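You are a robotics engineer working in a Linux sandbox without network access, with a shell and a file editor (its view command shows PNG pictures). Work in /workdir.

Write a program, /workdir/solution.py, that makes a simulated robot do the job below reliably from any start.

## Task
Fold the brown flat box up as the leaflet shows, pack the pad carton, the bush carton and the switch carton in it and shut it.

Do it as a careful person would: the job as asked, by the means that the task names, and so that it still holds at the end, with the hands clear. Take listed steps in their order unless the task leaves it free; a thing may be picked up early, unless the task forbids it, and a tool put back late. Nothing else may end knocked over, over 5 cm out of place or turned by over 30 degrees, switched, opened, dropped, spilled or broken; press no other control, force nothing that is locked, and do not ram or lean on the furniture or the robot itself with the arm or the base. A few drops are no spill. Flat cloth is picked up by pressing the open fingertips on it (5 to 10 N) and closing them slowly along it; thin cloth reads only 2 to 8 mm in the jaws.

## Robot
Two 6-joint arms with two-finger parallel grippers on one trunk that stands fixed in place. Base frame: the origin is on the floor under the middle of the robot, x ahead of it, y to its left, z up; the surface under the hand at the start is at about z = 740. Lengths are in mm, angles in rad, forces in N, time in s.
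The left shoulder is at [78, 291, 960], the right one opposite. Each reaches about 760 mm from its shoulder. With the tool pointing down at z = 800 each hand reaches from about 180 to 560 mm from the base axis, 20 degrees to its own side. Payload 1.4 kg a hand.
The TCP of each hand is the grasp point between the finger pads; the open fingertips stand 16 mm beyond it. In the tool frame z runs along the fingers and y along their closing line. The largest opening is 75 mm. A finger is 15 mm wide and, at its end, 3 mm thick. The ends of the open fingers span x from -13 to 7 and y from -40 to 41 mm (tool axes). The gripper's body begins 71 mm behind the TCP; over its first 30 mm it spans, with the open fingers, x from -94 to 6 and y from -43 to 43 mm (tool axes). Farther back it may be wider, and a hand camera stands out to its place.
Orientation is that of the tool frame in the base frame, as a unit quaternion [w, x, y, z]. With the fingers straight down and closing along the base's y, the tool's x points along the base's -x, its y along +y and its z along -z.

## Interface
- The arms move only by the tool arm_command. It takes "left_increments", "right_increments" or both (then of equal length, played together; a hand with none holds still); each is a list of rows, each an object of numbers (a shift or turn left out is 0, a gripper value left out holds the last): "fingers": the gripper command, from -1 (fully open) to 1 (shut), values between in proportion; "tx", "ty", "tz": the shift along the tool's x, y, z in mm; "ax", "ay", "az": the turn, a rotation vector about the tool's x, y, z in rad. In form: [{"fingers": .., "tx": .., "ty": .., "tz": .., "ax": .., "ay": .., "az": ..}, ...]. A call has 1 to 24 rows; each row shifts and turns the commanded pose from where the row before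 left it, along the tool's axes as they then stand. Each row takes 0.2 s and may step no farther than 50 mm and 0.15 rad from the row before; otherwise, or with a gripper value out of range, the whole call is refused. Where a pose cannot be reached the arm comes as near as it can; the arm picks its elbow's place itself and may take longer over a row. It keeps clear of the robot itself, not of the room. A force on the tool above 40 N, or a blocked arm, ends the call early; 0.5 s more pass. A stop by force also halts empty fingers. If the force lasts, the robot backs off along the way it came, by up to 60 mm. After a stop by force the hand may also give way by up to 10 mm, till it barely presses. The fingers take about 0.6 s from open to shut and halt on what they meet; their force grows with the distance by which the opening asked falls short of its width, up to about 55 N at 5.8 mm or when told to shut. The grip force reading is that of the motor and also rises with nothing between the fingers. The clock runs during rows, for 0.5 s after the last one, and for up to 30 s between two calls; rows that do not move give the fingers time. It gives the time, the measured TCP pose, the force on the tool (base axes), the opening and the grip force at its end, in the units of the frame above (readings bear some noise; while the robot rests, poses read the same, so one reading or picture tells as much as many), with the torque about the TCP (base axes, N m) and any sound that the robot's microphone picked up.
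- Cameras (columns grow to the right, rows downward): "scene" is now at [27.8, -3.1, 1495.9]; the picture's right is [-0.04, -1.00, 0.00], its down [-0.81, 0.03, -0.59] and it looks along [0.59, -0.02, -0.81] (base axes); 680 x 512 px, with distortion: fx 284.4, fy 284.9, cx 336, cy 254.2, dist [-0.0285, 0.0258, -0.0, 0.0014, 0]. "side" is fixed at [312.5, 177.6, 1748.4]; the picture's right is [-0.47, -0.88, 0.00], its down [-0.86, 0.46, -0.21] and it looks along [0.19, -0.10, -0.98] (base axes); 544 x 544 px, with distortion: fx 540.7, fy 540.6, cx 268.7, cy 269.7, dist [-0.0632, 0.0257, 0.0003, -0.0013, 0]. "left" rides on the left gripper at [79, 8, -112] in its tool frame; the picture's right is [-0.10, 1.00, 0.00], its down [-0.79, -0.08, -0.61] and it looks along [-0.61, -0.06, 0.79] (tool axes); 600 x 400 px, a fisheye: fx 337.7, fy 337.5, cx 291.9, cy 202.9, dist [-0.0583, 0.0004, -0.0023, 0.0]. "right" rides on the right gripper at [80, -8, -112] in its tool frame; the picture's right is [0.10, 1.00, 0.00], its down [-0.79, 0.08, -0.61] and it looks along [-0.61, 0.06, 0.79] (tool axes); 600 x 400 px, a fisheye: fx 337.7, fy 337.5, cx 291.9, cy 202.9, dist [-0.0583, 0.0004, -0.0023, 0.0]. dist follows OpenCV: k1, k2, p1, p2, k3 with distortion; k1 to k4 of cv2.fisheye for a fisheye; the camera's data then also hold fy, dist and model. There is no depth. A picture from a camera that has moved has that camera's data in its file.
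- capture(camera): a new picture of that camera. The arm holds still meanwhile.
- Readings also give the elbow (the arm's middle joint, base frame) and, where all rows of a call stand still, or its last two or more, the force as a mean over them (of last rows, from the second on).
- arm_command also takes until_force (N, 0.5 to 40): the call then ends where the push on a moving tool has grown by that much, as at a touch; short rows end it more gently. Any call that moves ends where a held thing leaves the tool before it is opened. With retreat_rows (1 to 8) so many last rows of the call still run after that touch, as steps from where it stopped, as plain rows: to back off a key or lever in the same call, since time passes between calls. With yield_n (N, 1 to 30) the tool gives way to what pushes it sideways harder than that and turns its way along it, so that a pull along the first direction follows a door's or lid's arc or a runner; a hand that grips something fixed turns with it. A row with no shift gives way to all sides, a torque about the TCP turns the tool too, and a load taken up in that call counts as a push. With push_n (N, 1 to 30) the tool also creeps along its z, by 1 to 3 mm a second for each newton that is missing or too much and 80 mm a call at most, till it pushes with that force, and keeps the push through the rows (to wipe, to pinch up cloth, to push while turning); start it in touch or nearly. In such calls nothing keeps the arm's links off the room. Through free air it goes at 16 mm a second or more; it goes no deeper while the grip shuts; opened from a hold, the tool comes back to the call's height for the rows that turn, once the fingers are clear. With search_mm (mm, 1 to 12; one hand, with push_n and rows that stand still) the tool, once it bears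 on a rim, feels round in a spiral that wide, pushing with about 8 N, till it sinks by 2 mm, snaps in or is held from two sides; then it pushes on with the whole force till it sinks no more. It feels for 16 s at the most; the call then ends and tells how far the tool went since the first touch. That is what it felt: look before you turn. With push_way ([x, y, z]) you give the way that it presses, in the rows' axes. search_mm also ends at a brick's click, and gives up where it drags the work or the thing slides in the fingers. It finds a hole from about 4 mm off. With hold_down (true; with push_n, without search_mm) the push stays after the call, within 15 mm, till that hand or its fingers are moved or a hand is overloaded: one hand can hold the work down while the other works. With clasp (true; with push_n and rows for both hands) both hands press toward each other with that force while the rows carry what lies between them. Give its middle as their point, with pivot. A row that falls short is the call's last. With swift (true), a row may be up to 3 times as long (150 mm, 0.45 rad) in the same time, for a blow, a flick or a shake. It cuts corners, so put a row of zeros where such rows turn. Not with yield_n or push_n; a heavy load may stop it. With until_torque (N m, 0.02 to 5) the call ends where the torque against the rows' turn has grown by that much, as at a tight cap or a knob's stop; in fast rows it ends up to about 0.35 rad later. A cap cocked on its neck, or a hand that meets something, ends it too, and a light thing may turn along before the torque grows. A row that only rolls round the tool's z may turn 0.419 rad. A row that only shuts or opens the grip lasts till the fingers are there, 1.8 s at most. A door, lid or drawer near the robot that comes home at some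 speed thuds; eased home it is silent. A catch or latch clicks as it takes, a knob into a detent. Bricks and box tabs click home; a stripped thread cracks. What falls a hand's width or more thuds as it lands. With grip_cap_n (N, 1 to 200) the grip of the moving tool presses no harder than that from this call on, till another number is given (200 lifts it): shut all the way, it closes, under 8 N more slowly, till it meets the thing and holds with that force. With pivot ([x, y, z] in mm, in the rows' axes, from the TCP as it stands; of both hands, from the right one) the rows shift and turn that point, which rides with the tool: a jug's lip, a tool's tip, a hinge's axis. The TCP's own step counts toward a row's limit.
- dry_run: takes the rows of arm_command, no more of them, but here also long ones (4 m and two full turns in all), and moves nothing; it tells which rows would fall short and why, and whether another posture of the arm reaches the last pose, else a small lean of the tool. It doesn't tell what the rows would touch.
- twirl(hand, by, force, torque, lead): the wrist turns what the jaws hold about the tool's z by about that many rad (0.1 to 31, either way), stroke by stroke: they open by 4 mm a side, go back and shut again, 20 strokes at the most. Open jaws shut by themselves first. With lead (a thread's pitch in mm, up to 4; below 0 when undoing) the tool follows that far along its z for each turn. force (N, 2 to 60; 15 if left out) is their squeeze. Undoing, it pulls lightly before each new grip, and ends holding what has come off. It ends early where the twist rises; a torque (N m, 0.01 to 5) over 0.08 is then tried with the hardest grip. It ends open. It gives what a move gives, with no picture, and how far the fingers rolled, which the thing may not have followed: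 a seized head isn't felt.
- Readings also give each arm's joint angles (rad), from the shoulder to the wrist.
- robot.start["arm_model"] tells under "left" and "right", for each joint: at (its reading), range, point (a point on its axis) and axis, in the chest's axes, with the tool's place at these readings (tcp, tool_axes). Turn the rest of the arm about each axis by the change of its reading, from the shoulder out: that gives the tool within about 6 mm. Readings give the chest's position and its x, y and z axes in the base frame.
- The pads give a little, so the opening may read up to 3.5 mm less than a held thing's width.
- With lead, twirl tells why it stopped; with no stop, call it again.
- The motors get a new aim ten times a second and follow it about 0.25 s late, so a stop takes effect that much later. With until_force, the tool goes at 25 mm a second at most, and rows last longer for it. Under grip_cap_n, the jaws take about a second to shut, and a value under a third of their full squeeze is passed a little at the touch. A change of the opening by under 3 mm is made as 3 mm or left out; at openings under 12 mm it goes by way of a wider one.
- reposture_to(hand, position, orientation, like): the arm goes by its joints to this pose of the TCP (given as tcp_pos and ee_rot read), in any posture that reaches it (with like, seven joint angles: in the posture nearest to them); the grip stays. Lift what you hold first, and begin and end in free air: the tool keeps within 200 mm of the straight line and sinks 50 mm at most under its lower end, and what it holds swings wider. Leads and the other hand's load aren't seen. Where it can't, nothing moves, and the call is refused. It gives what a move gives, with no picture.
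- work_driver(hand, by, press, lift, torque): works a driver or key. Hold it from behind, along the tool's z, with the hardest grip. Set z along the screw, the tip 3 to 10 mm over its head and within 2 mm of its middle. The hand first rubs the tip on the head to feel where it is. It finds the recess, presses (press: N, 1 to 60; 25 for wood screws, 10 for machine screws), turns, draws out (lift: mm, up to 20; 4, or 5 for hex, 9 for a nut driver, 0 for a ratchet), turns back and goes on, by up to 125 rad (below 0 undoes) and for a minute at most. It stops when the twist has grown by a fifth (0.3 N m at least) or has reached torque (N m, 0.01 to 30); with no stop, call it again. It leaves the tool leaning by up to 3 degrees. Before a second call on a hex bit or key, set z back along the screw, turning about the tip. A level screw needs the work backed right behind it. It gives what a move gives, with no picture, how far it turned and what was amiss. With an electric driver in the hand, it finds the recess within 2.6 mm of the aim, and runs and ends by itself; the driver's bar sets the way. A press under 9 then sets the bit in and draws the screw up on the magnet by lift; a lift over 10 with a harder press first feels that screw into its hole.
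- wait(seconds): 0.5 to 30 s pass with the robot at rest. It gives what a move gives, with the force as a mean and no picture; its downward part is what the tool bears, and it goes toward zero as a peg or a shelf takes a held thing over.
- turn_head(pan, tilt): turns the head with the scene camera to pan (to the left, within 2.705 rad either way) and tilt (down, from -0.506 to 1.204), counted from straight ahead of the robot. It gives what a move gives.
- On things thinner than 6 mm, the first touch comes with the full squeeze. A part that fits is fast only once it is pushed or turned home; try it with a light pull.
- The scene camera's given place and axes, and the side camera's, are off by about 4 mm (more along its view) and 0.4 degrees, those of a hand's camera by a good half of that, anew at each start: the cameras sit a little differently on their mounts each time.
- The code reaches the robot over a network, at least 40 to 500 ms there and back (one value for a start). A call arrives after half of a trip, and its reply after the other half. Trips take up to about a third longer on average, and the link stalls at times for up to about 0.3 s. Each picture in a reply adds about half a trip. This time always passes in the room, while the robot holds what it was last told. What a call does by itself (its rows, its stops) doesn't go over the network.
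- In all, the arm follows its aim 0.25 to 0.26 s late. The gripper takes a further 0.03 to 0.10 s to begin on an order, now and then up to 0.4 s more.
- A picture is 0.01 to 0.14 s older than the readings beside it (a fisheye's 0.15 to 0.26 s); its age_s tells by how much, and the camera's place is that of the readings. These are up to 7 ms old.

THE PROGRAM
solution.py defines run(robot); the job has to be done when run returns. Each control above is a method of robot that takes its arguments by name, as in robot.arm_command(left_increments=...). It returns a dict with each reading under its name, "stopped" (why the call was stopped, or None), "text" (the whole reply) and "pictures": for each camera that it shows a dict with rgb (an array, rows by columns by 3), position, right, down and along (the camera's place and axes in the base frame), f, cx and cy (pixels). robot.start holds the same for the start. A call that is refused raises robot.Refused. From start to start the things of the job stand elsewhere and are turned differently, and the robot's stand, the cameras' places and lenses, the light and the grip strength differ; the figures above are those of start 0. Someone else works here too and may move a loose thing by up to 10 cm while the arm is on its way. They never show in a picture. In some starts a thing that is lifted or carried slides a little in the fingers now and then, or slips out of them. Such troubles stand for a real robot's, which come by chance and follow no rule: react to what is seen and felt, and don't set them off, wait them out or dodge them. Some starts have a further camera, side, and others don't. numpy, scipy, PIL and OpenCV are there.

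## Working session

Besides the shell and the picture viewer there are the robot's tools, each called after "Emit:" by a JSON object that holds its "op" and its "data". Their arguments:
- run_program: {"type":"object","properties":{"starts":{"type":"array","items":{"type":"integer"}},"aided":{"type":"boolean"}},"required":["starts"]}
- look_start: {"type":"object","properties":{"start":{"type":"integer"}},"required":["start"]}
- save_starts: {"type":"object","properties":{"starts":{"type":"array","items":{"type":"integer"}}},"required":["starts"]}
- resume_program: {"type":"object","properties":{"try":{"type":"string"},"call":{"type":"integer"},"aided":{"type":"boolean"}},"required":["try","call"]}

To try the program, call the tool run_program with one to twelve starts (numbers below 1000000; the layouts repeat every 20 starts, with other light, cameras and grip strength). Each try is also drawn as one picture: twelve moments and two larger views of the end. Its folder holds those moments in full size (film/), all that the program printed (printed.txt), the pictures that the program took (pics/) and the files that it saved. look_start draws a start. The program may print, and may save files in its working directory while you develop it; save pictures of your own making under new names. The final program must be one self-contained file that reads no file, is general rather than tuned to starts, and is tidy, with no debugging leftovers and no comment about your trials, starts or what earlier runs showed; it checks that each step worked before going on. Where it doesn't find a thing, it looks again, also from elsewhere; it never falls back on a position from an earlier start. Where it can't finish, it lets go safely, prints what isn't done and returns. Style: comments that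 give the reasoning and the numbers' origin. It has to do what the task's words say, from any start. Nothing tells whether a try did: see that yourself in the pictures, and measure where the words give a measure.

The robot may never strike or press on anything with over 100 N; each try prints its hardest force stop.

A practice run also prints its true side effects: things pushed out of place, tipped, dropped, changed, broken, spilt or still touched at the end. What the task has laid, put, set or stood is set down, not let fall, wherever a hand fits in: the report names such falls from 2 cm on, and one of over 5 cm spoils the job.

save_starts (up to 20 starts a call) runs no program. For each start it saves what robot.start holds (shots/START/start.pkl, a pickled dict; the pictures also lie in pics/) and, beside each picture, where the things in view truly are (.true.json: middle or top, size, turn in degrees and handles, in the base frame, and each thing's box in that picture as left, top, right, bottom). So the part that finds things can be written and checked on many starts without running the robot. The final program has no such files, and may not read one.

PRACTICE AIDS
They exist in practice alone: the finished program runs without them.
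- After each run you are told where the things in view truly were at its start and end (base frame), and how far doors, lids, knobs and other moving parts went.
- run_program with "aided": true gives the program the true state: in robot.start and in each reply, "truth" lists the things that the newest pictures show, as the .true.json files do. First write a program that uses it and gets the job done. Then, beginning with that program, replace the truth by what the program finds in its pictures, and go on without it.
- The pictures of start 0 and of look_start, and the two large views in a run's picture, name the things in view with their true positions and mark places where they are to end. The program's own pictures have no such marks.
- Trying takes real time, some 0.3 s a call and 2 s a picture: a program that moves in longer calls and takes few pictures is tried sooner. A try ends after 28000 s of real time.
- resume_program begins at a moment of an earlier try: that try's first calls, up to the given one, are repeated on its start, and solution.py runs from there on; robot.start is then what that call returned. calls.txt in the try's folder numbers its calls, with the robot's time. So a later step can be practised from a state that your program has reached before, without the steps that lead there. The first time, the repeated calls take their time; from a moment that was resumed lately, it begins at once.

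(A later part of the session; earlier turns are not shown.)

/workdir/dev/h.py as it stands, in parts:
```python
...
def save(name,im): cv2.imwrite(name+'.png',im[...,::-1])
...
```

```bash
cd /workdir && cp solution.py /tmp/solution_149.py && rm -rf /tmp/src_149 && cp -r src /tmp/src_149 && ls runs/149_start1072 && cat runs/149_start1072/printed.txt && sed -n 1,114p src/i_fold.py
```

```text
calls.txt
film
film.png
pics
printed.txt
solution.py
fold up the far side: stopped in row 1 (right hand): the arm was blocked (hand on something outside); the commanded pose is now the measured one
fold up the far side: ('side', 1) stands at -7 degrees
fold up the far side: the edge keeps slipping off the finger
fold up the far side: ('side', 1) stands at 26 degrees
fold up the far side: stopped in row 1 (right hand): the arm was blocked (hand on something outside); the commanded pose is now the measured one
fold up the far side: ('side', 1) stands at -11 degrees
fold up the far side: the edge keeps slipping off the finger
fold up the far side: ('side', 1) stands at 19 degrees
The box is folded, packed and shut.
# ---------------------------------------------------------------- folding the tray

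# The least angles at which the creases have to rest. A side that leans out holds its ears up under
# the top, an ear that stands out jams the wall that is raised against it, and a wing lands on the
# side instead of going in behind it. The flap only needs a start.
LEAST = {"side": 84, "ear": 84, "wing": 72, "flap": 55}


def is_folded(cell, crease):
    return cell.belief.angle(crease) >= LEAST[crease if crease in LEAST else crease[0]]


def check_creases(cell, creases, *groups):
    """Measures these groups of creases, or else these creases one by one, and checks the latter."""
    cell.inspect(*groups or [[crease] for crease in creases])
    for crease in creases:
        if not is_folded(cell, crease):
            raise Trouble(f"{crease} stands at {cell.belief.angle(crease):.0f} degrees")


def work_places(cell):
    """Where the flat blank lies for its far side, its near side, the ears and front, and the back.

    Both arms reach its middle at about 370. The far side has to stay clear of the leaflet, the
    near side's edge (152 from the middle) has to lie on the bench, and so has most of the base.
    """
    edge = cell.bench_edge
    return {"far": cell.place(max(335, edge + 75), 30), "near": cell.place(max(385, edge + 170), 30),
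            "front": cell.place(368), "back": cell.place(385, 0, 15)}


def overfold_side(cell, sweep, start, top):
    """Takes a side from start up and over to top, holds it there and lets it come back upright."""
    arm, crease = sweep.arm, sweep.crease
    depth = min(12, crease.at(51, start)[2] - TABLE - 1.5)

    def on_pad(angle):
        return crease.at(51, angle) + sweep.axes[:, 2] * np.interp(angle, (25, 70), (depth, 14))

    def push(angle):
        """The pad's friction lets its push on the edge point 25 degrees above level at the most.

        A further push toward the crease turns nothing, but keeps the pad from sliding off.
        """
        rise = 25 - 0.4 * max(0, angle - 30)
        lever = np.interp(angle, (65, 80), (51, 45)) * np.sin((angle + rise) * DEG)
        inward = np.interp(angle, (48, 84), (2.5, 0))
        return 0.9 * YIELD_TORQUE / lever * crease.way(180 - rise) - inward * crease.way(angle)

    cell.go(arm, sweep.step(on_pad(start) + crease.way() * 7, speed=60),
            sweep.step(on_pad(start), push(start), 40))
    for angle in (30, 48, 66, 84):
        if angle > start:
            sweep.to(angle, on_pad(angle), push(angle), (0.6, 0))
    radius = np.clip(sweep.reached()[0], 30, 38)

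    def tip(angle, torque, turn=90):
        return crease.at(radius, angle), crease.way(angle + turn) * torque / radius

    for angle in (102, 120, 137):
        sweep.to(angle, *tip(angle, 0.95 * YIELD_TORQUE), (0.6, 0))
    # From 136 degrees on the ears meet the flat walls and bend back, which takes ever more torque.
    for torque in range(220, 571, 70):
        angle = max(angle + 0.7, sweep.reached()[1] + 1)
        cell.go(arm, sweep.step(*tip(angle, torque, 100)))
        if sweep.reached()[1] > top:
            break
    cell.pause(12)
    cell.go(arm, sweep.step(*tip(angle, YIELD_TORQUE)),
            *[sweep.step(*tip(back, YIELD_TORQUE * max(0, back - 90) / 60), 100)
              for back in (135, 119, 103, 88, 72)],
            sweep.step(crease.at(35, 70) + crease.plane(5, 50)))


def fold_side(cell, which):
    """The back hand holds the base down in line with the push, and the front hand folds."""
    near, arm = which == "near", cell.front
    sx = cell.mirror if near else -cell.mirror
    name = ("side", sx)
    if is_folded(cell, name):
        return
    bring(cell, work_places(cell)[which])
    cell.park(arm)
    hold = Hold(cell, cell.back, (-40 * sx, 47), stance(cell, *(95, 21) if near else (110, 16)), 50)
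    crease = Crease(cell, 101.5 * sx, -28, (sx, 0))
    # Pitched, the hand's body stays on its own arm's side of the holding hand.
    axes, start = crease.hand(6, cell.way(0, -1), -30), cell.belief.angle(name)
    sweep = Sweep(cell, arm, crease, axes, crease.pad_corner(axes, 50), 0.5)
    if start < 9:
        # On the near side, an upright hand gives least under the push and the lift together.
        spot, pitch = (-15, 0) if near else (-25, -30)
        start = flick(cell, Crease(cell, 101.5 * sx, spot, (sx, 0)), crease.hand(6, cell.way(0, -1), pitch),
                      50, 50.9, 7, (10, 23, 38), hold)
        cell.go(arm, sweep.step(crease.at(60, start)))
    else:
        cell.go(arm, arm.off(sweep.step(crease.at(58, start), opening=50), UP * 70))
        cell.look(arm)
        hold.press(17, crease.way() * 2)
    overfold_side(cell, sweep, start, 148 if start < 60 else 152)
    hold.leave()
    cell.belief.expect(name, 87, 5)
    for sy in (1, -1):
        cell.belief.expect(("ear", sx, sy), -30, 15)
    cell.belief.shaken(5, 1)


def fold_ears(cell, sy):
    """Each arm folds the two ears at its own end, while the other holds the blank's other end."""
    arm = cell.back if sy > 0 else cell.front
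    bring(cell, work_places(cell)["front"])
    cell.park(arm)
    hold = Hold(cell, cell.other(arm), (0, -160 if sy > 0 else 200), stance(cell, 180 + 80 * sy, 12), 70)
    hold.press(15)
    for sx in (cell.mirror, -cell.mirror):
```

View /workdir/runs/149_start1072/film.png

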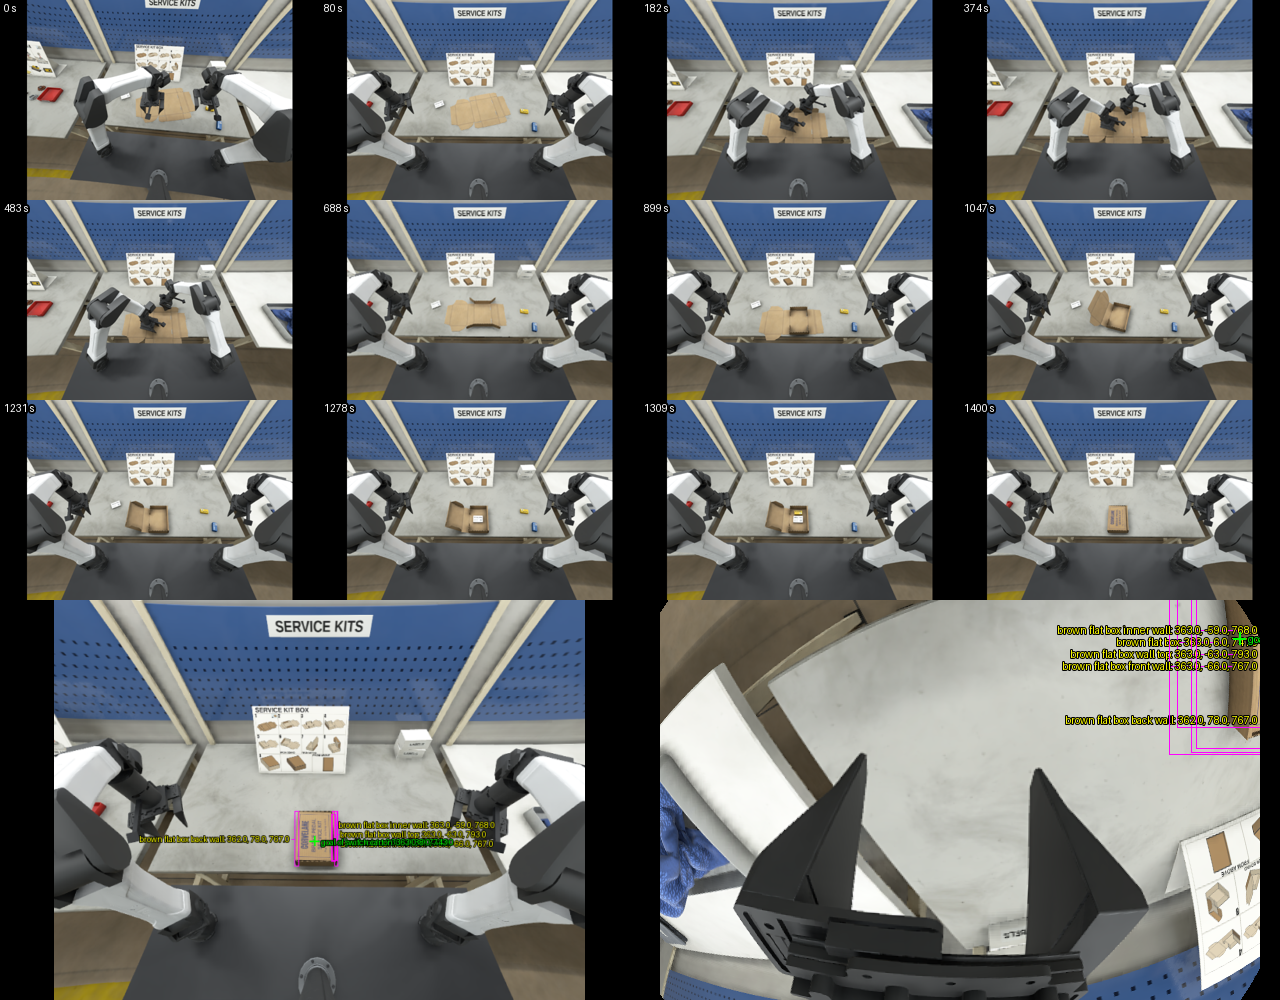

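View /workdir/runs/149_start1066/film.png

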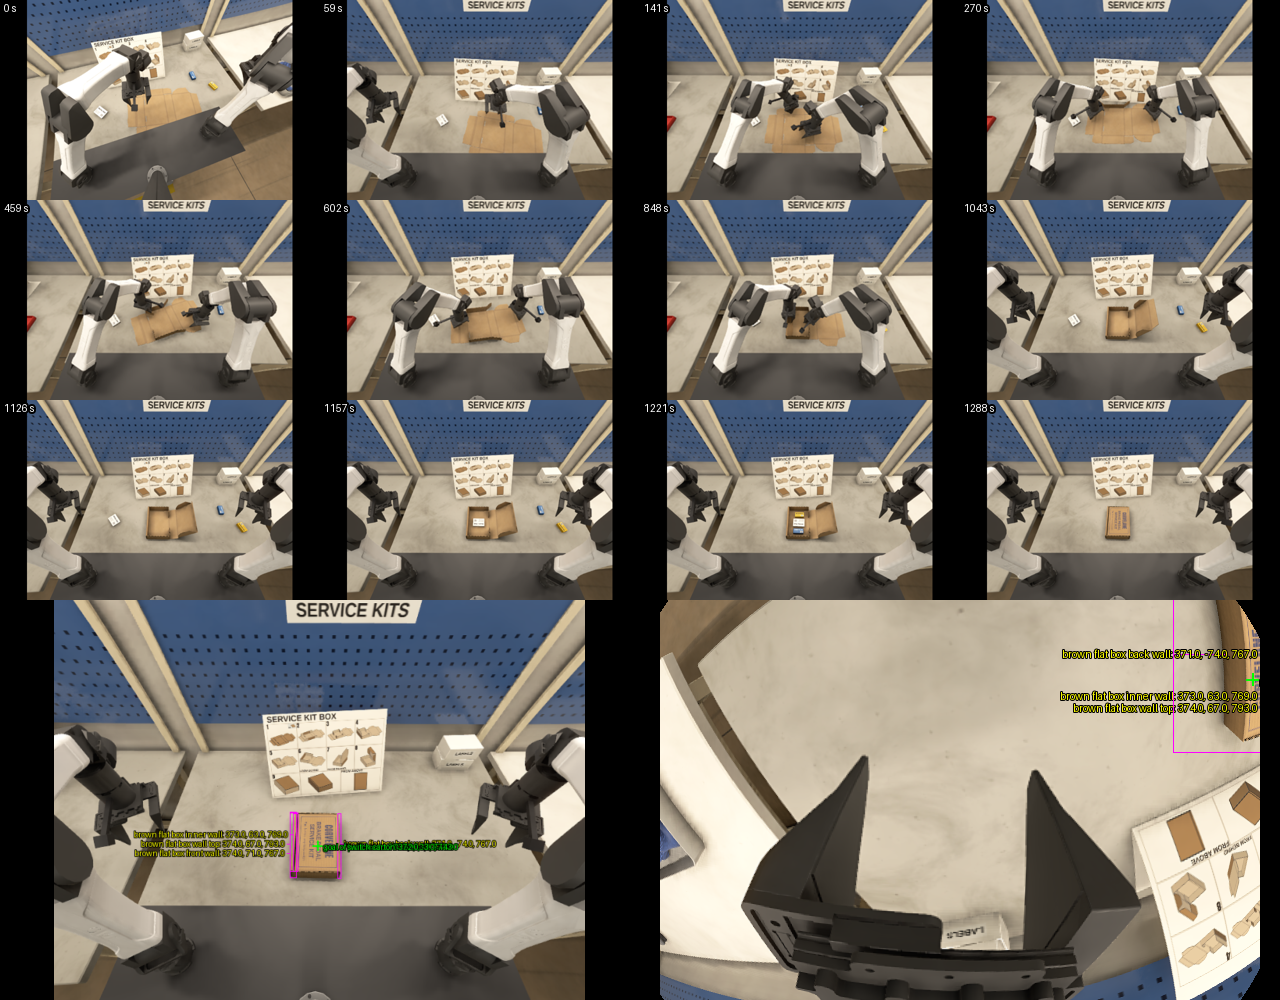

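```bash
cd /workdir && cat src/z_main.py && grep -n "def flick" -A62 src/h_moves.py
```

```text
# ---------------------------------------------------------------- the job

# Places of the left hand, with tilt and roll, that all show the blank and spread over the joints'
# working ranges, so that the arm's errors can be told apart.
SIGHTS = [(260, 130, 880, 0, 0), (330, 170, 830, 15, 80), (400, 40, 820, 20, -30), (300, -60, 830, 20, -90),
          (430, 110, 800, 0, 90), (300, 60, 790, 10, 30), (380, 200, 800, -10, 0)]


def find_blank(cell):
    cell.read(cell.robot.turn_head(pan=0, tilt=0.95))
    cell.restart(cell.arms)
    cell.park(at=WIDE, opening=75)
    picture = cell.survey()
    cell.bench_edge, cell.leaflet = find_bench_edge(picture), find_leaflet(picture)
    cell.mirror = 1 if np.cos(cell.belief.mean[2]) < 0 else -1


def calibrate(cell, arm):
    belief, fits = cell.belief, 0
    before = belief.mean.copy(), belief.cov.copy()
    for x, y, z, tilt, roll in SIGHTS:
        at = vec(x, y * arm.side + cell.belief.mean[1] / 2, z)
        cell.go(arm, arm.above(at, tilt, roll, 75))
        fits += cell.sees_box(arm)
    cell.park(arm)
    # Had the blank been moved meanwhile, that would pass for an error of the arm.
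    if fits < 4 or not cell.sees_box():
        belief.mean, belief.cov = before
        raise Trouble(f"the {arm.name} hand does not see the blank where the head does")


def job(cell):
    """The steps in the leaflet's order: what, how it is done, and how it is checked."""
    yield "find the blank", lambda: find_blank(cell), cell.survey
    for arm in cell.arms:
        yield f"calibrate the {arm.name} arm", lambda: calibrate(cell, arm), cell.survey
    yield "make room", lambda: clear_bench(cell), cell.survey
    for which, sx in (("far", -cell.mirror), ("near", cell.mirror)):
        side, ears = [("side", sx)], [[("ear", sx, sy)] for sy in (1, -1)]
        yield (f"fold up the {which} side", lambda: fold_side(cell, which),
               lambda: check_creases(cell, side, side, *ears))
    for which, sy in (("front", -1), ("back", 1)):
        yield (f"fold in the {which} ears", lambda: fold_ears(cell, sy),
               lambda: check_creases(cell, [("ear", 1, sy), ("ear", -1, sy)]))
    yield "roll the front wall over", lambda: fold_front(cell), lambda: check_front(cell)
    yield "fold up the back", lambda: raise_back(cell), lambda: check_back(cell)
    yield ("fold in the wings", lambda: fold_wings(cell),
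           lambda: check_creases(cell, [("wing", 1), ("wing", -1)]))
    yield "fold in the flap", lambda: fold_flap(cell), lambda: check_creases(cell, ["flap"])
    for name in CARTONS:
        yield f"pack the {name} carton", lambda: pack(cell, name), lambda: check_packed(cell, name)
    yield "shut the lid", lambda: shut_lid(cell), lambda: check_shut(cell)


def attempt(cell, what, work, check):
    """Tries a step up to six times. Each try leaves out what the last check found done."""
    faults = (Trouble, cell.robot.Refused, ValueError, cv2.error)  # a useless picture can upset a fit
    for _ in range(6):
        done = True
        for part in (work, check):
            try:
                part()
            except faults as trouble:
                print(f"{what}: {trouble}")
                done = False
                with suppress(*faults):
                    cell.back_off()
        if done:
            return True
    return False


def run(robot):
    cell = Cell(robot)
    steps = job(cell)
    for what, work, check in steps:
        if not attempt(cell, what, work, check):
            print("Not done:", ", ".join([what] + [step[0] for step in steps]))
            return
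    print("The box is folded, packed and shut.")
130:def flick(cell, crease, axes, opening, width, push, angles, hold):
131-    """Lifts a flat panel, which no finger gets under, by the friction of a pad on its cut edge.
132-
133-    The fingertip slides along the bench against the edge, pushes toward the crease and takes the
134-    edge up through the angles. Gives the angle that the panel has sprung back to.
135-    """
136-    arm, out = cell.front, crease.way()
137-    corner, point = lowest_corner(axes, opening), crease.pad_corner(axes, opening)
138-    step = Sweep(cell, arm, crease, axes, point).step
139-
140-    def edge(beyond=0.0, height=0.0):
141-        return crease.at(width + beyond, 0) + UP * ((point - corner) @ axes[2] + height)
142-
143-    def lift(push, angles, rest):
144-        def force(angle):
145-            bend = YIELD_TORQUE * min(angle / 17, 1) / width
146-            return bend * crease.way(angle + 90) - push * crease.way(angle)
147-
148-        sweep = Sweep(cell, arm, crease, axes, point, 1)
149-        cell.go(arm, step(edge(), -out * min(push, 5) - UP * 3, 20), step(edge(0, -2), -out * 4 - UP * 5, 20),
150-                step(edge(), -out * push - UP * 2, 20))
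151-        sweep.keep_track()
152-        for angle in angles:
153-            for _ in range(3):
154-                lag = sweep.to(angle, crease.at(width, angle), force(angle), (0.8, 0.4))
155-                # Off the edge, the finger springs in over the card.
156-                if (arm.where(point) - crease.hinge) @ crease.way(angle) < width - 9:
157-                    cell.go(arm, step(arm.where(point) + UP * 40))
158-                    return False
159-                if lag < min(3 if angle == angles[-1] else 7, 0.4 * width * angle * DEG):
160-                    break
161-        # Let go at once, the edge would snap off the pad. So it is led back down as the push eases.
162-        half = (angles[-1] + rest) / 2
163-        cell.go(arm, step(crease.at(width, half), 0.7 * force(half), 200),
164-                step(crease.at(width, rest), -0.3 * push * crease.way(rest), 200),
165-                step(crease.at(width + 8, rest), speed=60))
166-        return True
167-
168-    rest = springback(angles[-1]) - 1
169-    for _ in range(5):
170-        cell.go(arm, arm.off(step(edge(6), opening=opening), UP * 70), step(edge(6, 12)))
171-        cell.look(arm)
172-        touch_bench(cell, arm, step(edge(5)), opening)
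173-        hold.press(17, out * max(push - 4, 0) / 2)
174-        # At first only the finger's corner bears on the cut face, and soon slides off it. But after
175-        # a nudge the crease's friction keeps the edge a millimetre up, where it lies on the pad.
176-        if lift(4, (2, 4.5), 3):
177-            cell.go(arm, step(edge(6, 3), speed=40), step(edge(5, -2), -UP * 2, 20))
178-            if lift(push, angles, rest):
179-                return rest
180-    raise Trouble("the edge keeps slipping off the finger")
181-
182-
183-def roll_over(cell, arm, name, root, out, along, radius, top, seconds, pitches=(0,)):
184-    """Takes an ear or a wing between the fingers and folds it to top by rolling the hand.
185-
186-    root is the point of the crease that the fingertips are level with, out the way from there into
187-    the flat panel and along the way on along the crease, toward the hand.
188-    """
189-    def frame():
190-        shift, axes = cell.belief.shape().frames[PANELS[name][0]]
191-        return shift + axes @ vec(*root, 0), axes @ vec(*out, 0), axes @ vec(*along, 0), axes[:, 2]
192-
```

```bash
cd /workdir && head -5 runs/149_start1072/calls.txt | cut -c1-300; grep -n -i "block\|stop" runs/149_start1072/calls.txt | cut -c1-260 | head; grep -n -i "block\|stop" runs/149_start1066/calls.txt | cut -c1-260 | head; grep -l "far side: stopped" runs/1[2-4]*_start*/printed.txt; ls runs/149_start1072/pics | head -60 | tr '\n' ' '
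```

```text
1 1.1 s turn_head
2 1.9 s reposture_to
3 2.6 s reposture_to
4 5.7 s arm_command
5 5.7 s capture
runs/149_start1066/printed.txt
runs/149_start1072/printed.txt
000_left.json 000_left.png 000_right.json 000_right.png 000_scene.json 000_scene.png 000_side.json 000_side.png 006_scene.json 006_scene.png 007_scene.json 007_scene.png 011_left.json 011_left.png 014_left.json 014_left.png 018_left.json 018_left.png 021_left.json 021_left.png 026_left.json 026_left.png 030_left.json 030_left.png 033_left.json 033_left.png 036_scene.json 036_scene.png 037_scene.json 037_scene.png 041_right.json 041_right.png 044_right.json 044_right.png 048_right.json 048_right.png 051_right.json 051_right.png 056_right.json 056_right.png 060_right.json 060_right.png 063_right.json 063_right.png 066_scene.json 066_scene.png 067_scene.json 067_scene.png 069_scene.json 069_scene.png 071_scene.json 071_scene.png 075_left.json 075_left.png 085_scene.json 085_scene.png 090_right.json 090_right.png 101_left.json 101_left.png 
```

```bash
cd /workdir && sed -n 84,190p runs/149_start1072/calls.txt | awk '{printf "%s:%s:%s  ", $1,$2,substr($4,1,4)} END{print ""}'; ls runs/149_start1072/pics | grep png | sed -n 24,60p | tr '\n' ' '; echo; sed -n 66,150p runs/149_start1066/calls.txt | awk '{printf "%s:%s:%s  ", $1,$2,substr($4,1,4)} END{print ""}'; ls runs/149_start1066/pics | grep png | sed -n 20,44p | tr '\n' ' '; sed -n 1,129p src/h_moves.py; cat dev/use.sh; wc -l dev/H.py
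```

```text
84:127.3:capt  85:128.5:wait  86:128.6:capt  87:129.5:arm_  88:130.6:wait  89:130.6:capt  90:133.2:arm_  91:134.4:arm_  92:135.3:arm_  93:136.1:arm_  94:136.9:arm_  95:140.2:arm_  96:141.2:wait  97:141.3:capt  98:142.5:wait  99:142.6:capt  100:146.2:arm_  101:151.4:arm_  102:156.9:arm_  103:157.9:wait  104:158.0:capt  105:159.2:arm_  106:161.3:arm_  107:163.1:arm_  108:163.9:arm_  109:164.7:arm_  110:165.4:arm_  111:166.2:arm_  112:166.9:arm_  113:167.7:arm_  114:168.9:arm_  115:169.8:arm_  116:172.1:arm_  117:172.8:arm_  118:173.6:arm_  119:174.3:arm_  120:175.1:arm_  121:175.9:arm_  122:177.3:arm_  123:178.1:arm_  124:179.4:arm_  125:180.2:arm_  126:181.1:arm_  127:181.8:arm_  128:182.6:arm_  129:183.5:arm_  130:184.3:arm_  131:185.2:arm_  132:186.0:arm_  133:187.3:arm_  134:188.1:repo  135:188.8:repo  136:190.6:arm_  137:194.2:arm_  138:197.1:arm_  139:201.9:arm_  140:202.7:arm_  141:202.8:capt  142:206.2:arm_  143:207.2:wait  144:207.3:capt  145:210.6:arm_  146:213.4:arm_  147:214.4:wait  148:214.5:capt  149:217.6:arm_  150:222.5:arm_  151:224.7:arm_  152:225.9:arm_  153:229.3:arm_  154:230.4:wait  155:230.4:capt  156:232.9:arm_  157:234.2:arm_  158:235.1:arm_  159:235.9:arm_  160:236.7:arm_  161:237.4:arm_  162:240.1:arm_  163:241.1:wait  164:241.2:capt  165:242.5:wait  166:242.5:capt  167:243.5:arm_  168:244.5:wait  169:244.6:capt  170:246.9:arm_  171:248.0:arm_  172:248.8:arm_  173:249.6:arm_  174:250.4:arm_  175:251.1:arm_  176:254.0:arm_  177:255.0:wait  178:255.1:capt  179:256.3:wait  180:256.4:capt  181:259.9:arm_  182:265.2:arm_  183:270.6:arm_  184:271.7:wait  185:271.7:capt  186:272.1:capt  187:273.3:arm_  188:275.5:arm_  189:277.2:arm_  190:278.0:arm_  
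067_scene.png 069_scene.png 071_scene.png 075_left.png 085_scene.png 090_right.png 101_left.png 103_right.png 106_right.png 116_left.png 118_right.png 124_right.png 165_scene.png 168_left.png 173_right.png 181_right.png 191_left.png 193_right.png 196_right.png 206_left.png 208_right.png 214_right.png 215_scene.png 223_right.png 224_scene.png 232_right.png 233_scene.png 241_right.png 242_scene.png 250_right.png 251_scene.png 262_scene.png 265_left.png 269_right.png 279_right.png 302_scene.png 305_left.png 
66:97.4:arm_  67:98.1:arm_  68:99.5:arm_  69:102.2:arm_  70:103.5:arm_  71:103.6:capt  72:108.2:arm_  73:109.2:wait  74:109.3:capt  75:111.8:arm_  76:115.3:arm_  77:116.1:arm_  78:116.9:arm_  79:117.7:arm_  80:118.5:arm_  81:121.3:arm_  82:122.4:wait  83:122.4:capt  84:123.7:wait  85:123.7:capt  86:127.3:arm_  87:132.5:arm_  88:138.1:arm_  89:139.2:wait  90:139.2:capt  91:140.6:arm_  92:142.7:arm_  93:144.6:arm_  94:145.4:arm_  95:146.2:arm_  96:146.9:arm_  97:148.3:arm_  98:149.5:arm_  99:151.7:arm_  100:152.5:arm_  101:153.4:arm_  102:154.2:arm_  103:155.5:arm_  104:156.3:repo  105:157.1:repo  106:158.9:arm_  107:161.5:arm_  108:165.1:arm_  109:170.0:arm_  110:170.8:arm_  111:170.9:capt  112:174.1:arm_  113:175.2:wait  114:175.2:capt  115:178.3:arm_  116:181.5:arm_  117:182.5:wait  118:182.6:capt  119:185.8:arm_  120:190.5:arm_  121:192.5:arm_  122:193.6:arm_  123:194.3:arm_  124:197.5:arm_  125:202.4:arm_  126:203.4:wait  127:203.5:capt  128:205.9:arm_  129:208.5:arm_  130:209.2:arm_  131:210.0:arm_  132:210.8:arm_  133:211.6:arm_  134:212.6:arm_  135:213.3:arm_  136:214.1:arm_  137:214.9:arm_  138:215.7:arm_  139:216.5:arm_  140:217.3:arm_  141:218.1:arm_  142:230.6:wait  143:233.5:arm_  144:236.1:arm_  145:240.9:arm_  146:241.0:capt  147:244.3:arm_  148:245.3:wait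  149:245.4:capt  150:248.4:arm_  
056_right.png 060_right.png 063_right.png 066_scene.png 067_scene.png 069_scene.png 071_scene.png 074_left.png 085_scene.png 089_left.png 100_left.png 102_right.png 108_left.png 133_scene.png 136_left.png 141_right.png 152_left.png 173_scene.png 176_left.png 180_right.png 185_left.png 195_left.png 197_right.png 204_left.png 239_scene.png # ---------------------------------------------------------------- ways of working the card
#
# A crease bends like a spring up to 17 degrees and yields under a steady torque from there on.
# Let go, it keeps about 0.6 of what it was bent beyond those 17, and 5 to 8 degrees more if it was
# held for ten seconds. So a panel that is to stand square has to be folded almost flat.

YIELD_TORQUE = 100.0  # N mm, for a side or the front wall


def springback(top):
    """The angle at which a crease comes to rest after it was folded to top."""
    return 0.585 * (top - 17)


class Crease:
    """One of the base's creases, seen from its end. Angles: 0 lies flat outward, 90 is upright."""

    def __init__(self, cell, x, y, out):
        self.cell, self.spot, self.outward = cell, (x, y, CARD / 2), out

    @property
    def hinge(self):
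        return self.cell.at(*self.spot)

    def way(self, angle=0.0):
        return lean(self.cell.way(*self.outward), UP, angle)

    def plane(self, out, up):
        return self.way() * out + UP * up

    def at(self, radius, angle):
        """A point on the panel's outer face."""
        return self.hinge + radius * self.way(angle) - CARD / 2 * self.way(angle + 90)

    def polar(self, point):
        """The radius and the panel's angle at which its outer face touches a point."""
        out, up = (point - self.hinge) @ self.way(), (point - self.hinge)[2]
        radius = np.hypot(out, up)
        return radius, (np.arctan2(up, out) / DEG + 90) % 360 - 90 + CARD / 2 / radius / DEG

    def hand(self, slant, camera=-AHEAD, pitch=0.0):
        """Tool axes that close across the crease, the hand leaning outward by slant."""
        return hand_axes(self.way(270 - slant), camera - self.way() * (self.way() @ camera), pitch)

    def fingertip(self, axes, opening, outer=True):
        """The inner edge of the outer or the inner finger's end, in the tool's axes."""
        return TIP + (0, np.sign(axes[:, 1] @ self.way()) * (1 if outer else -1) * opening / 2, 0)

    def pad_corner(self, axes, opening):
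        """The lowest point of the outer finger's pad."""
        pitched = abs(axes[2, 0]) > 0.05
        return self.fingertip(axes, opening) + (lowest_corner(axes, 0)[0] if pitched else 1, 0, 1)


class Sweep:
    """Leads a fingertip round a crease.

    The arm gives by several mm a newton, so what the tip lags tells how much force was missing,
    and that is added for the next step.
    """

    def __init__(self, cell, arm, crease, axes, point, extra=0.0):
        self.cell, self.arm, self.crease, self.axes, self.point = cell, arm, crease, axes, point
        self.extra = vec(extra, 0)  # along the arc and along the crease
        self.along, self.aside = np.cross(UP, crease.way()), 0.0

    def step(self, at, force=None, speed=120, opening=None):
        return Step(at, self.axes, self.point, opening, force, speed)

    def reached(self):
        return self.crease.polar(self.arm.where(self.point))

    def keep_track(self):
        """Stays at the place along the crease where the finger is, as sliding on would cost grip."""
        self.aside = (self.arm.where(self.point) - self.crease.hinge) @ self.along

    def to(self, angle, at, force, gain):
        ways, at = np.array([self.crease.way(angle + 90), self.along]), at + self.aside * self.along
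        self.cell.go(self.arm, self.step(at, force + self.extra @ ways))
        lag = ways @ (at - self.arm.where(self.point))
        self.extra = self.extra + gain * lag / [self.arm.give(way, self.point) for way in ways]
        return lag[0]


class Hold:
    """A hand that hovers over the card, and then presses it onto the bench with its fingertips."""

    def __init__(self, cell, arm, spot, axes, opening, height=CARD):
        self.cell, self.arm, self.spot, self.height = cell, arm, spot, height
        self.pose = Step(ZERO, axes, lowest_corner(axes, 0) * (1, 0, 1), opening)
        cell.go(arm, arm.off(self.step(), -90 * axes[:, 2]), self.step(8))

    def step(self, height=0.0, **changes):
        return replace(self.pose, at=self.cell.at(*self.spot, self.height + height), **changes)

    def press(self, force, sideways=ZERO):
        """The command lies well under the bench. If the robot's base is in its way, less has to do."""
        for share in (1, 0.8, 0.6):
            with suppress(Trouble):
                return self.cell.go(self.arm, self.step(speed=30),
                                    self.step(force=share * (sideways - UP * force), speed=60))
        raise Trouble(f"the {self.arm.name} hand cannot hold the card down")

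    def leave(self):
        self.cell.go(self.arm, self.step(speed=60), self.step(15, speed=60),
                     self.arm.off(self.step(), -90 * self.pose.axes[:, 2]))


def stance(cell, heading, pitch):
    """Axes of an upright hand whose camera is so many degrees round from straight ahead."""
    return hand_axes(-UP, rot(UP * cell.mirror * heading * DEG) @ AHEAD, pitch)


def lowest_corner(axes, opening):
    corners = np.array([(x, y * (opening / 2 + wall), 16)
                        for x in (-5, 7) for wall in (0, 2.5) for y in (1, -1)])
    return corners[(corners @ axes[2]).argmin()]


def touch_bench(cell, arm, step, opening):
    """Sets a fingertip on the bench, whose height is known, and so corrects the arm's own."""
    cell.go(arm, replace(step, at=step.at + UP * 4, speed=40),
            replace(step, at=step.at - UP * 2, force=-UP * 2, speed=20))
    corner, errors = lowest_corner(step.axes, opening), arm.errors(arm.joints)
    row = (errors[:3] - skew(arm.pose()[1] @ corner) @ errors[3:])[2:]
    height = arm.where(corner)[2] - TABLE + 0.05 * arm.felt[2]
    cell.belief.measure(ARMS[arm.name], row, row @ cell.belief.mean[ARMS[arm.name]] - height, 0.4)


# usage: use.sh [run-number step [stop]] : sets solution.py to the harness, resuming at that step
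cd /workdir
if [ -n "$1" ] && [ "$1" != "-" ]; then d=$(basename runs/$1*); echo "FROM='$d/ck$2'; STOP=${3:-None}" > solution.py; echo $d; grep "^== $2 " runs/$d/log.txt; else echo "STOP=${2:-None}" > solution.py; fi
echo "exec(open('/workdir/dev/H.py').read())" >> solution.py
71 dev/H.py
```

```bash
cd /workdir && cat dev/H.py && python3 -c "
from PIL import Image
d='runs/149_start1072/pics/'
names=['106_right','118_right','124_right','165_scene','196_right','214_right']
W=Image.new('RGB',(1800,800))
for i,n in enumerate(names):
    im=Image.open(d+n+'.png')
    if 'scene' in n: im=im.crop((200,200,500,400)).resize((600,400))
    W.paste(im,((i%3)*600,(i//3)*400))
W.save('/tmp/m1072.png')
"
```

```text
# harness for the final source: logs truth against belief, checkpoints each step, resumes
SRC='/workdir/src'
exec(open('/workdir/dev/h.py').read())
def caller():
    f=sys._getframe(2); n=[]
    while f and len(n)<1:
        if f.f_code.co_name not in('go','move','_mv','each','both','grip','park','<lambda>','fit','look','<listcomp>','to','_ft','squeeze','_g','g'): n.append('%s:%d'%(f.f_code.co_name,f.f_lineno))
        f=f.f_back
    return n[0]
def errs(c):
    r=c.robot; t=r.T.get('brown flat box'); o=''
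    if t and 'brown flat box' in r.fresh: o='dbox %s %.1f'%(c.belief.mean[:2]-t['centre'][:2],wrap(c.belief.mean[2]-t['yaw']*DEG)/DEG)
    return o+''.join(' %s:%.0f/%.0f'%(nm(k),c.belief.angle(k),v) for k,v in r.angles().items() if abs(c.belief.angle(k)-v)>2.5)
def things(c):
    r=c.robot; o=''; seen=vars(r).setdefault('cs',{})
    for n in CARTONS:
        t=r.T.get(n+' carton')
        if t:
            v=np.r_[t['centre'],t['yaw'],t.get('tilt',0)]
            if n not in seen or np.abs(seen[n]-v).max()>3: seen[n]=v; o+=' %s%s'%(n,v.round().astype(int).tolist())
    return o
_move,_obs,_attempt,_find,_scan=Cell.move,Belief.observe,attempt,find_carton,Belief.scan
def _mv(c,paths,*a,**k):
    try: _move(c,paths,*a,**k)
    finally:
        B=rot(UP*c.belief.mean[2]); o=''
        for arm,st in paths.items():
            s=st[-1]; e=(arm.where(TIP if s.point is None else s.point)-s.at)@B
            o+=' %s e%s o%.0f L%.0f F%s'%('fb'[arm is c.back],e.round().astype(int).tolist(),arm.opening,np.linalg.norm(arm.command[0]-arm.reading[0]),(arm.felt@B).round().astype(int).tolist())
        LOG(caller()+o.replace(', ',','),c.robot.say()+things(c))
def _ft(b,pic,*a):
    r=_obs(b,pic,*a); LOG('   fit p%d'%CELL.robot.pics,r,errs(CELL)); return r
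def _sc(b,pic,ranges):
    _scan(b,pic,ranges); LOG('   scan',{nm(k):(round(b.angle(k)),CELL.robot.T.get('brown flat box '+{v:n for n,v in SHORT.items()}[k],{}).get('now')) for k in ranges})
def find_carton(pic,name,*a,**k):
    p=_find(pic,name,*a,**k); t=CELL.robot.T.get(name+' carton')
    LOG('   find',name,None if p is None else '%s %.0f'%(p[:2]-t['centre'][:2],wrap(2*(p[2]-t['yaw']*DEG))/2/DEG) if t else p); return p
_pic=Cell.picture
def _p(c,arm=None):
    r=c.robot; r.pics=r.n+1; p=_pic(c,arm); d={k:v for k,v in vars(p).items() if k not in('light','brown','hidden','rgb')}
    pickle.dump(dict(pic=d,png=cv2.imencode('.png',p.rgb[...,::-1])[1],belief=plain(c.belief),angles={k:r.T['brown flat box '+n].get('now',0) for n,k in SHORT.items() if 'brown flat box '+n in r.T},box=r.box(),index=c.index,T={n:r.T.get(n+' carton') for n in CARTONS}),open('p%03d.pkl'%r.n,'wb'))
    return p
if 'Off' not in globals(): Cell.move,Belief.observe,Belief.scan,Cell.picture=_mv,_ft,_sc,_p
_sights=Cell.sights
def _si(c,creases):
    pics=_sights(c,creases); r=c.robot
    pickle.dump(dict(pics=[{k:v for k,v in vars(p).items() if k not in('light','brown','hidden')} for p in pics],belief=plain(c.belief),creases=creases,angles={k:r.T['brown flat box '+n].get('now',0) for n,k in SHORT.items() if 'brown flat box '+n in r.T},box=r.box(),index=c.index),open('sight%03d.pkl'%r.n,'wb'))
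    return pics
if 'Off' not in globals(): Cell.sights=_si
def key(rep): return '%.1f_%d'%(rep['t'],round(1000*sum(rep['left_joint angles']+rep['right_joint angles'])))
def run(robot):
    global CELL,print
    import builtins,traceback
    def print(*a): LOG('PRINT',*a); builtins.print(*a)
    spy=Spy(robot); spy.pics=0; first=0; spy.t=0
    if globals().get('FROM'):
        CELL=c=restore(spy,FROM); first=c.index; LOG('from',FROM)
        vars(c).update({k:v for k,v in vars(Cell(Spy(type('R',(),dict(start=pickle.load(open('/workdir/shots/13/start.pkl','rb')),Refused=0))))).items() if k not in vars(c)})
    else: CELL=c=Cell(spy)
    t0=time.time()
    try:
        for i,(what,work,doubts) in enumerate(job(c)):
            if i<first: continue
            c.index=i; LOG('==',i,what,'call',spy.n,'t',spy.t,'real %.0f'%(time.time()-t0))
            if i: checkpoint(c,'ck%d'%i)
            if i==globals().get('STOP'): return
            if not attempt(c,what,work,doubts): LOG('FAILED',what); c.back_off(); break
        c.picture(); spy.told={}; spy.lb=''; spy.cs={}; LOG('END',spy.say(),things(c),'t',spy.t,'real %.0f'%(time.time()-t0))
    except Exception: LOG('CRASH',traceback.format_exc()[-900:])
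def checkpoint(c,name):
    pickle.dump(dict(n=c.robot.n,cell=plain(c),refs={},belief=plain(c.belief),left=plain(c.left),right=plain(c.right)),open(name+'.pkl','wb'))
```

View /tmp/m1072.png

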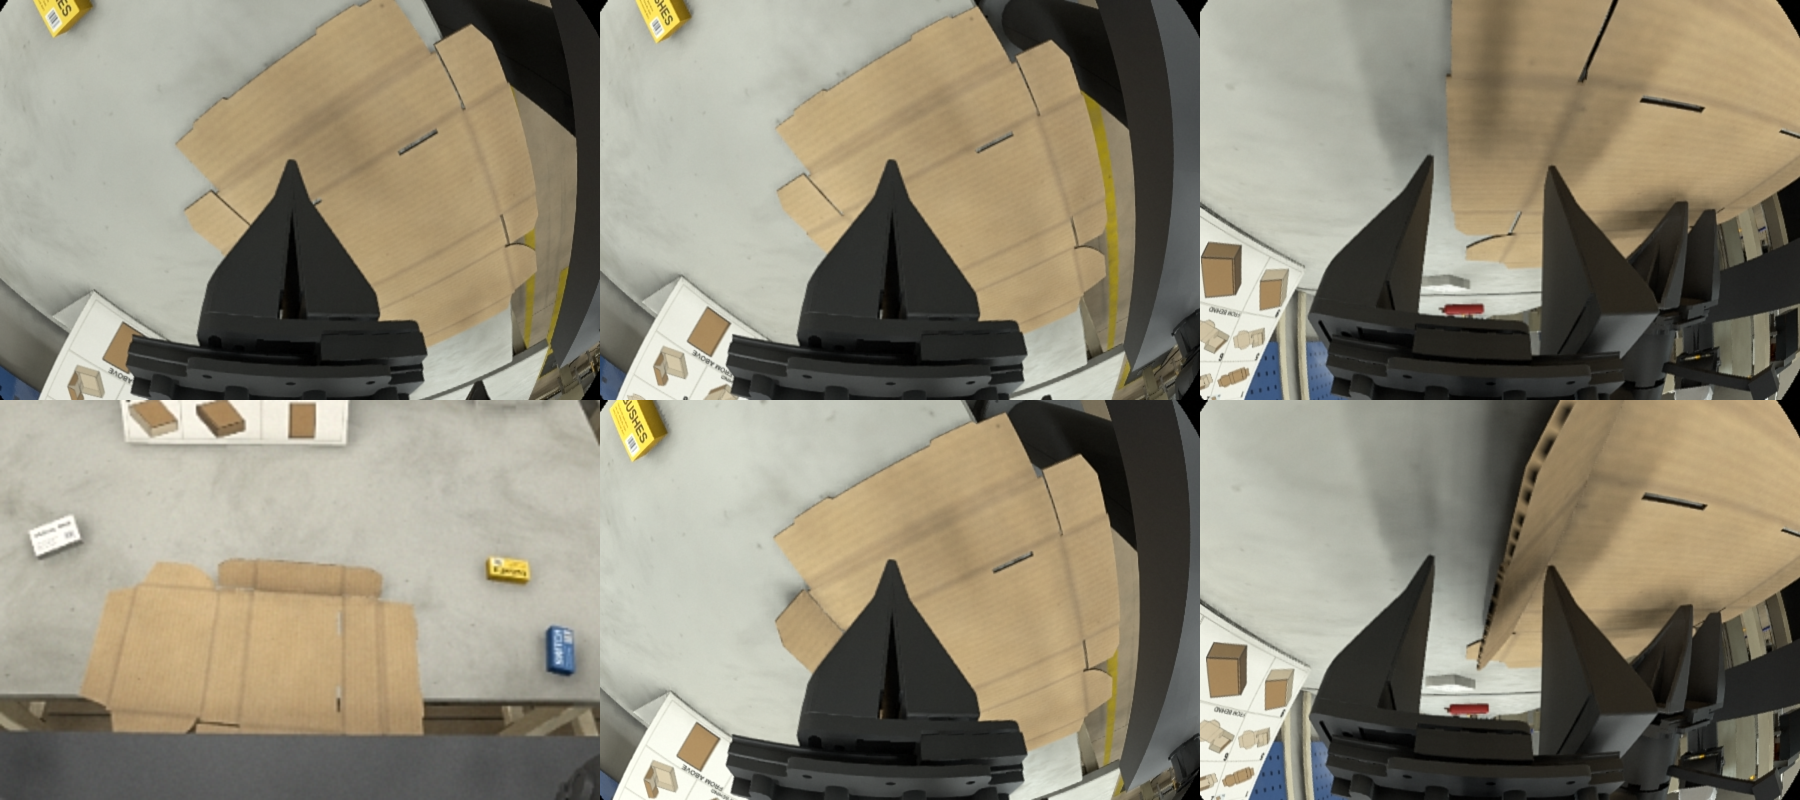

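```bash
cd /workdir && sh dev/use.sh - 5 && grep -n "def inspect" -A40 src/g_cell.py && grep -n "def sights" -A30 src/g_cell.py && grep -n "def scan" -A40 src/d_belief.py
```

```text
206:    def inspect(self, *groups):
207-        """Measures the angles of creases, group by group. Those of a group are searched together."""
208-        creases = [crease for group in groups for crease in group]
209-        for crease in creases:
210-            self.belief.expect(crease, self.belief.angle(crease), 8)
211-        pictures = self.sights(creases)
212-        for group in groups:
213-            self.belief.scan(pictures, group)
214-        self.belief.shaken(3, 1)
215-        for picture in pictures:
216-            self.belief.observe(picture)
217-
218-
190:    def sights(self, creases):
191-        """Pictures of these panels from the head and, slantwise from either side, from both hands."""
192-        self.park()
193-        pictures = [self.survey()]
194-        corners = np.vstack([corners for corners, (name, _) in zip(self.belief.shape().panels(), OUTLINES)
195-                             if name in creases])
196-        target = (corners.min(0) + corners.max(0)) / 2
197-        height = max(corners[:, 2].max() for corners in self.belief.shape().panels()) + 50
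198-        for arm in self.arms:
199-            # From here the target lies 300 mm off, in the half of the picture that the hand leaves free.
200-            at = arm.foot + arm.away(target) * max(np.linalg.norm((target - arm.foot)[:2]) - 90, 250)
201-            self.go(arm, arm.above(vec(*at[:2], max(target[2] + 150, height)), 24, opening=75))
202-            pictures.append(self.picture(arm))
203-            self.park(arm)
204-        return pictures
205-
206-    def inspect(self, *groups):
207-        """Measures the angles of creases, group by group. Those of a group are searched together."""
208-        creases = [crease for group in groups for crease in group]
209-        for crease in creases:
210-            self.belief.expect(crease, self.belief.angle(crease), 8)
211-        pictures = self.sights(creases)
212-        for group in groups:
213-            self.belief.scan(pictures, group)
214-        self.belief.shaken(3, 1)
215-        for picture in pictures:
216-            self.belief.observe(picture)
217-
218-
50:    def scan(self, pictures, creases):
51-        """Tries a crease or a chain of creases at all angles and takes what matches the pictures best.
52-
53-        Unlike observe, this needs no good guess, and it also sees card in front of card.
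54-        """
55-        values, numbers = self.mean[BOX].copy(), [CREASES.index(crease) for crease in creases]
56-        moved = MOVED_BY[EDGE_PANEL][:, numbers].any(1)
57-        evidence = [card_evidence(self.shape(), picture) for picture in pictures]
58-
59-        def score(angles):
60-            values[np.add(numbers, 3)] = np.multiply(angles, DEG)
61-            return sum(likeness(Shape(values), moved, *pair) for pair in zip(pictures, evidence))
62-
63-        for crease, angle in zip(creases, max(resting_angles(creases), key=score)):
64-            self.expect(crease, angle, 2.5 * len(creases))
65-
66-    def measure(self, block, jacobian, values, spread):
67-        """Takes in that jacobian times a block of the state gives these values."""
68-        gain = self.cov[:, block] @ jacobian.T
69-        gain = gain @ np.linalg.inv(jacobian @ gain[block] + np.eye(len(values)) * spread ** 2)
70-        self.mean = self.mean + gain @ (values - jacobian @ self.mean[block])
71-        self.cov = self.cov - gain @ jacobian @ self.cov[block]
72-
73-    def observe(self, picture):
74-        """Fits the box's outline in a picture and corrects the picture's camera.
75-
76-        Gives the number of outline samples that fit: 0 if the box is not where it should be.
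77-        """
78-        size = len(self.mean)
79-        to_camera = np.c_[np.zeros((6, size)), np.eye(6)]
80-        to_camera[:, picture.block] = picture.errors
81-        prior = np.r_[self.mean, np.zeros(6)]
82-        cov = np.diag(np.r_[np.zeros(size), PLAY ** 2])
83-        cov[:size, :size] = self.cov
84-        information = np.linalg.inv(cov)
85-        state, posterior = prior, information
86-        for limit in (45, 30, 18, 10, 6, 4, 3):
87-            picture.correct(to_camera @ state)
88-            centre, shape = picture.pivot + to_camera[:3] @ state, Shape(state[BOX])
89-            points, panels, pixels, normals = silhouette(shape, picture)
90-            gradient = pixel_gradient(picture, points, normals)
```

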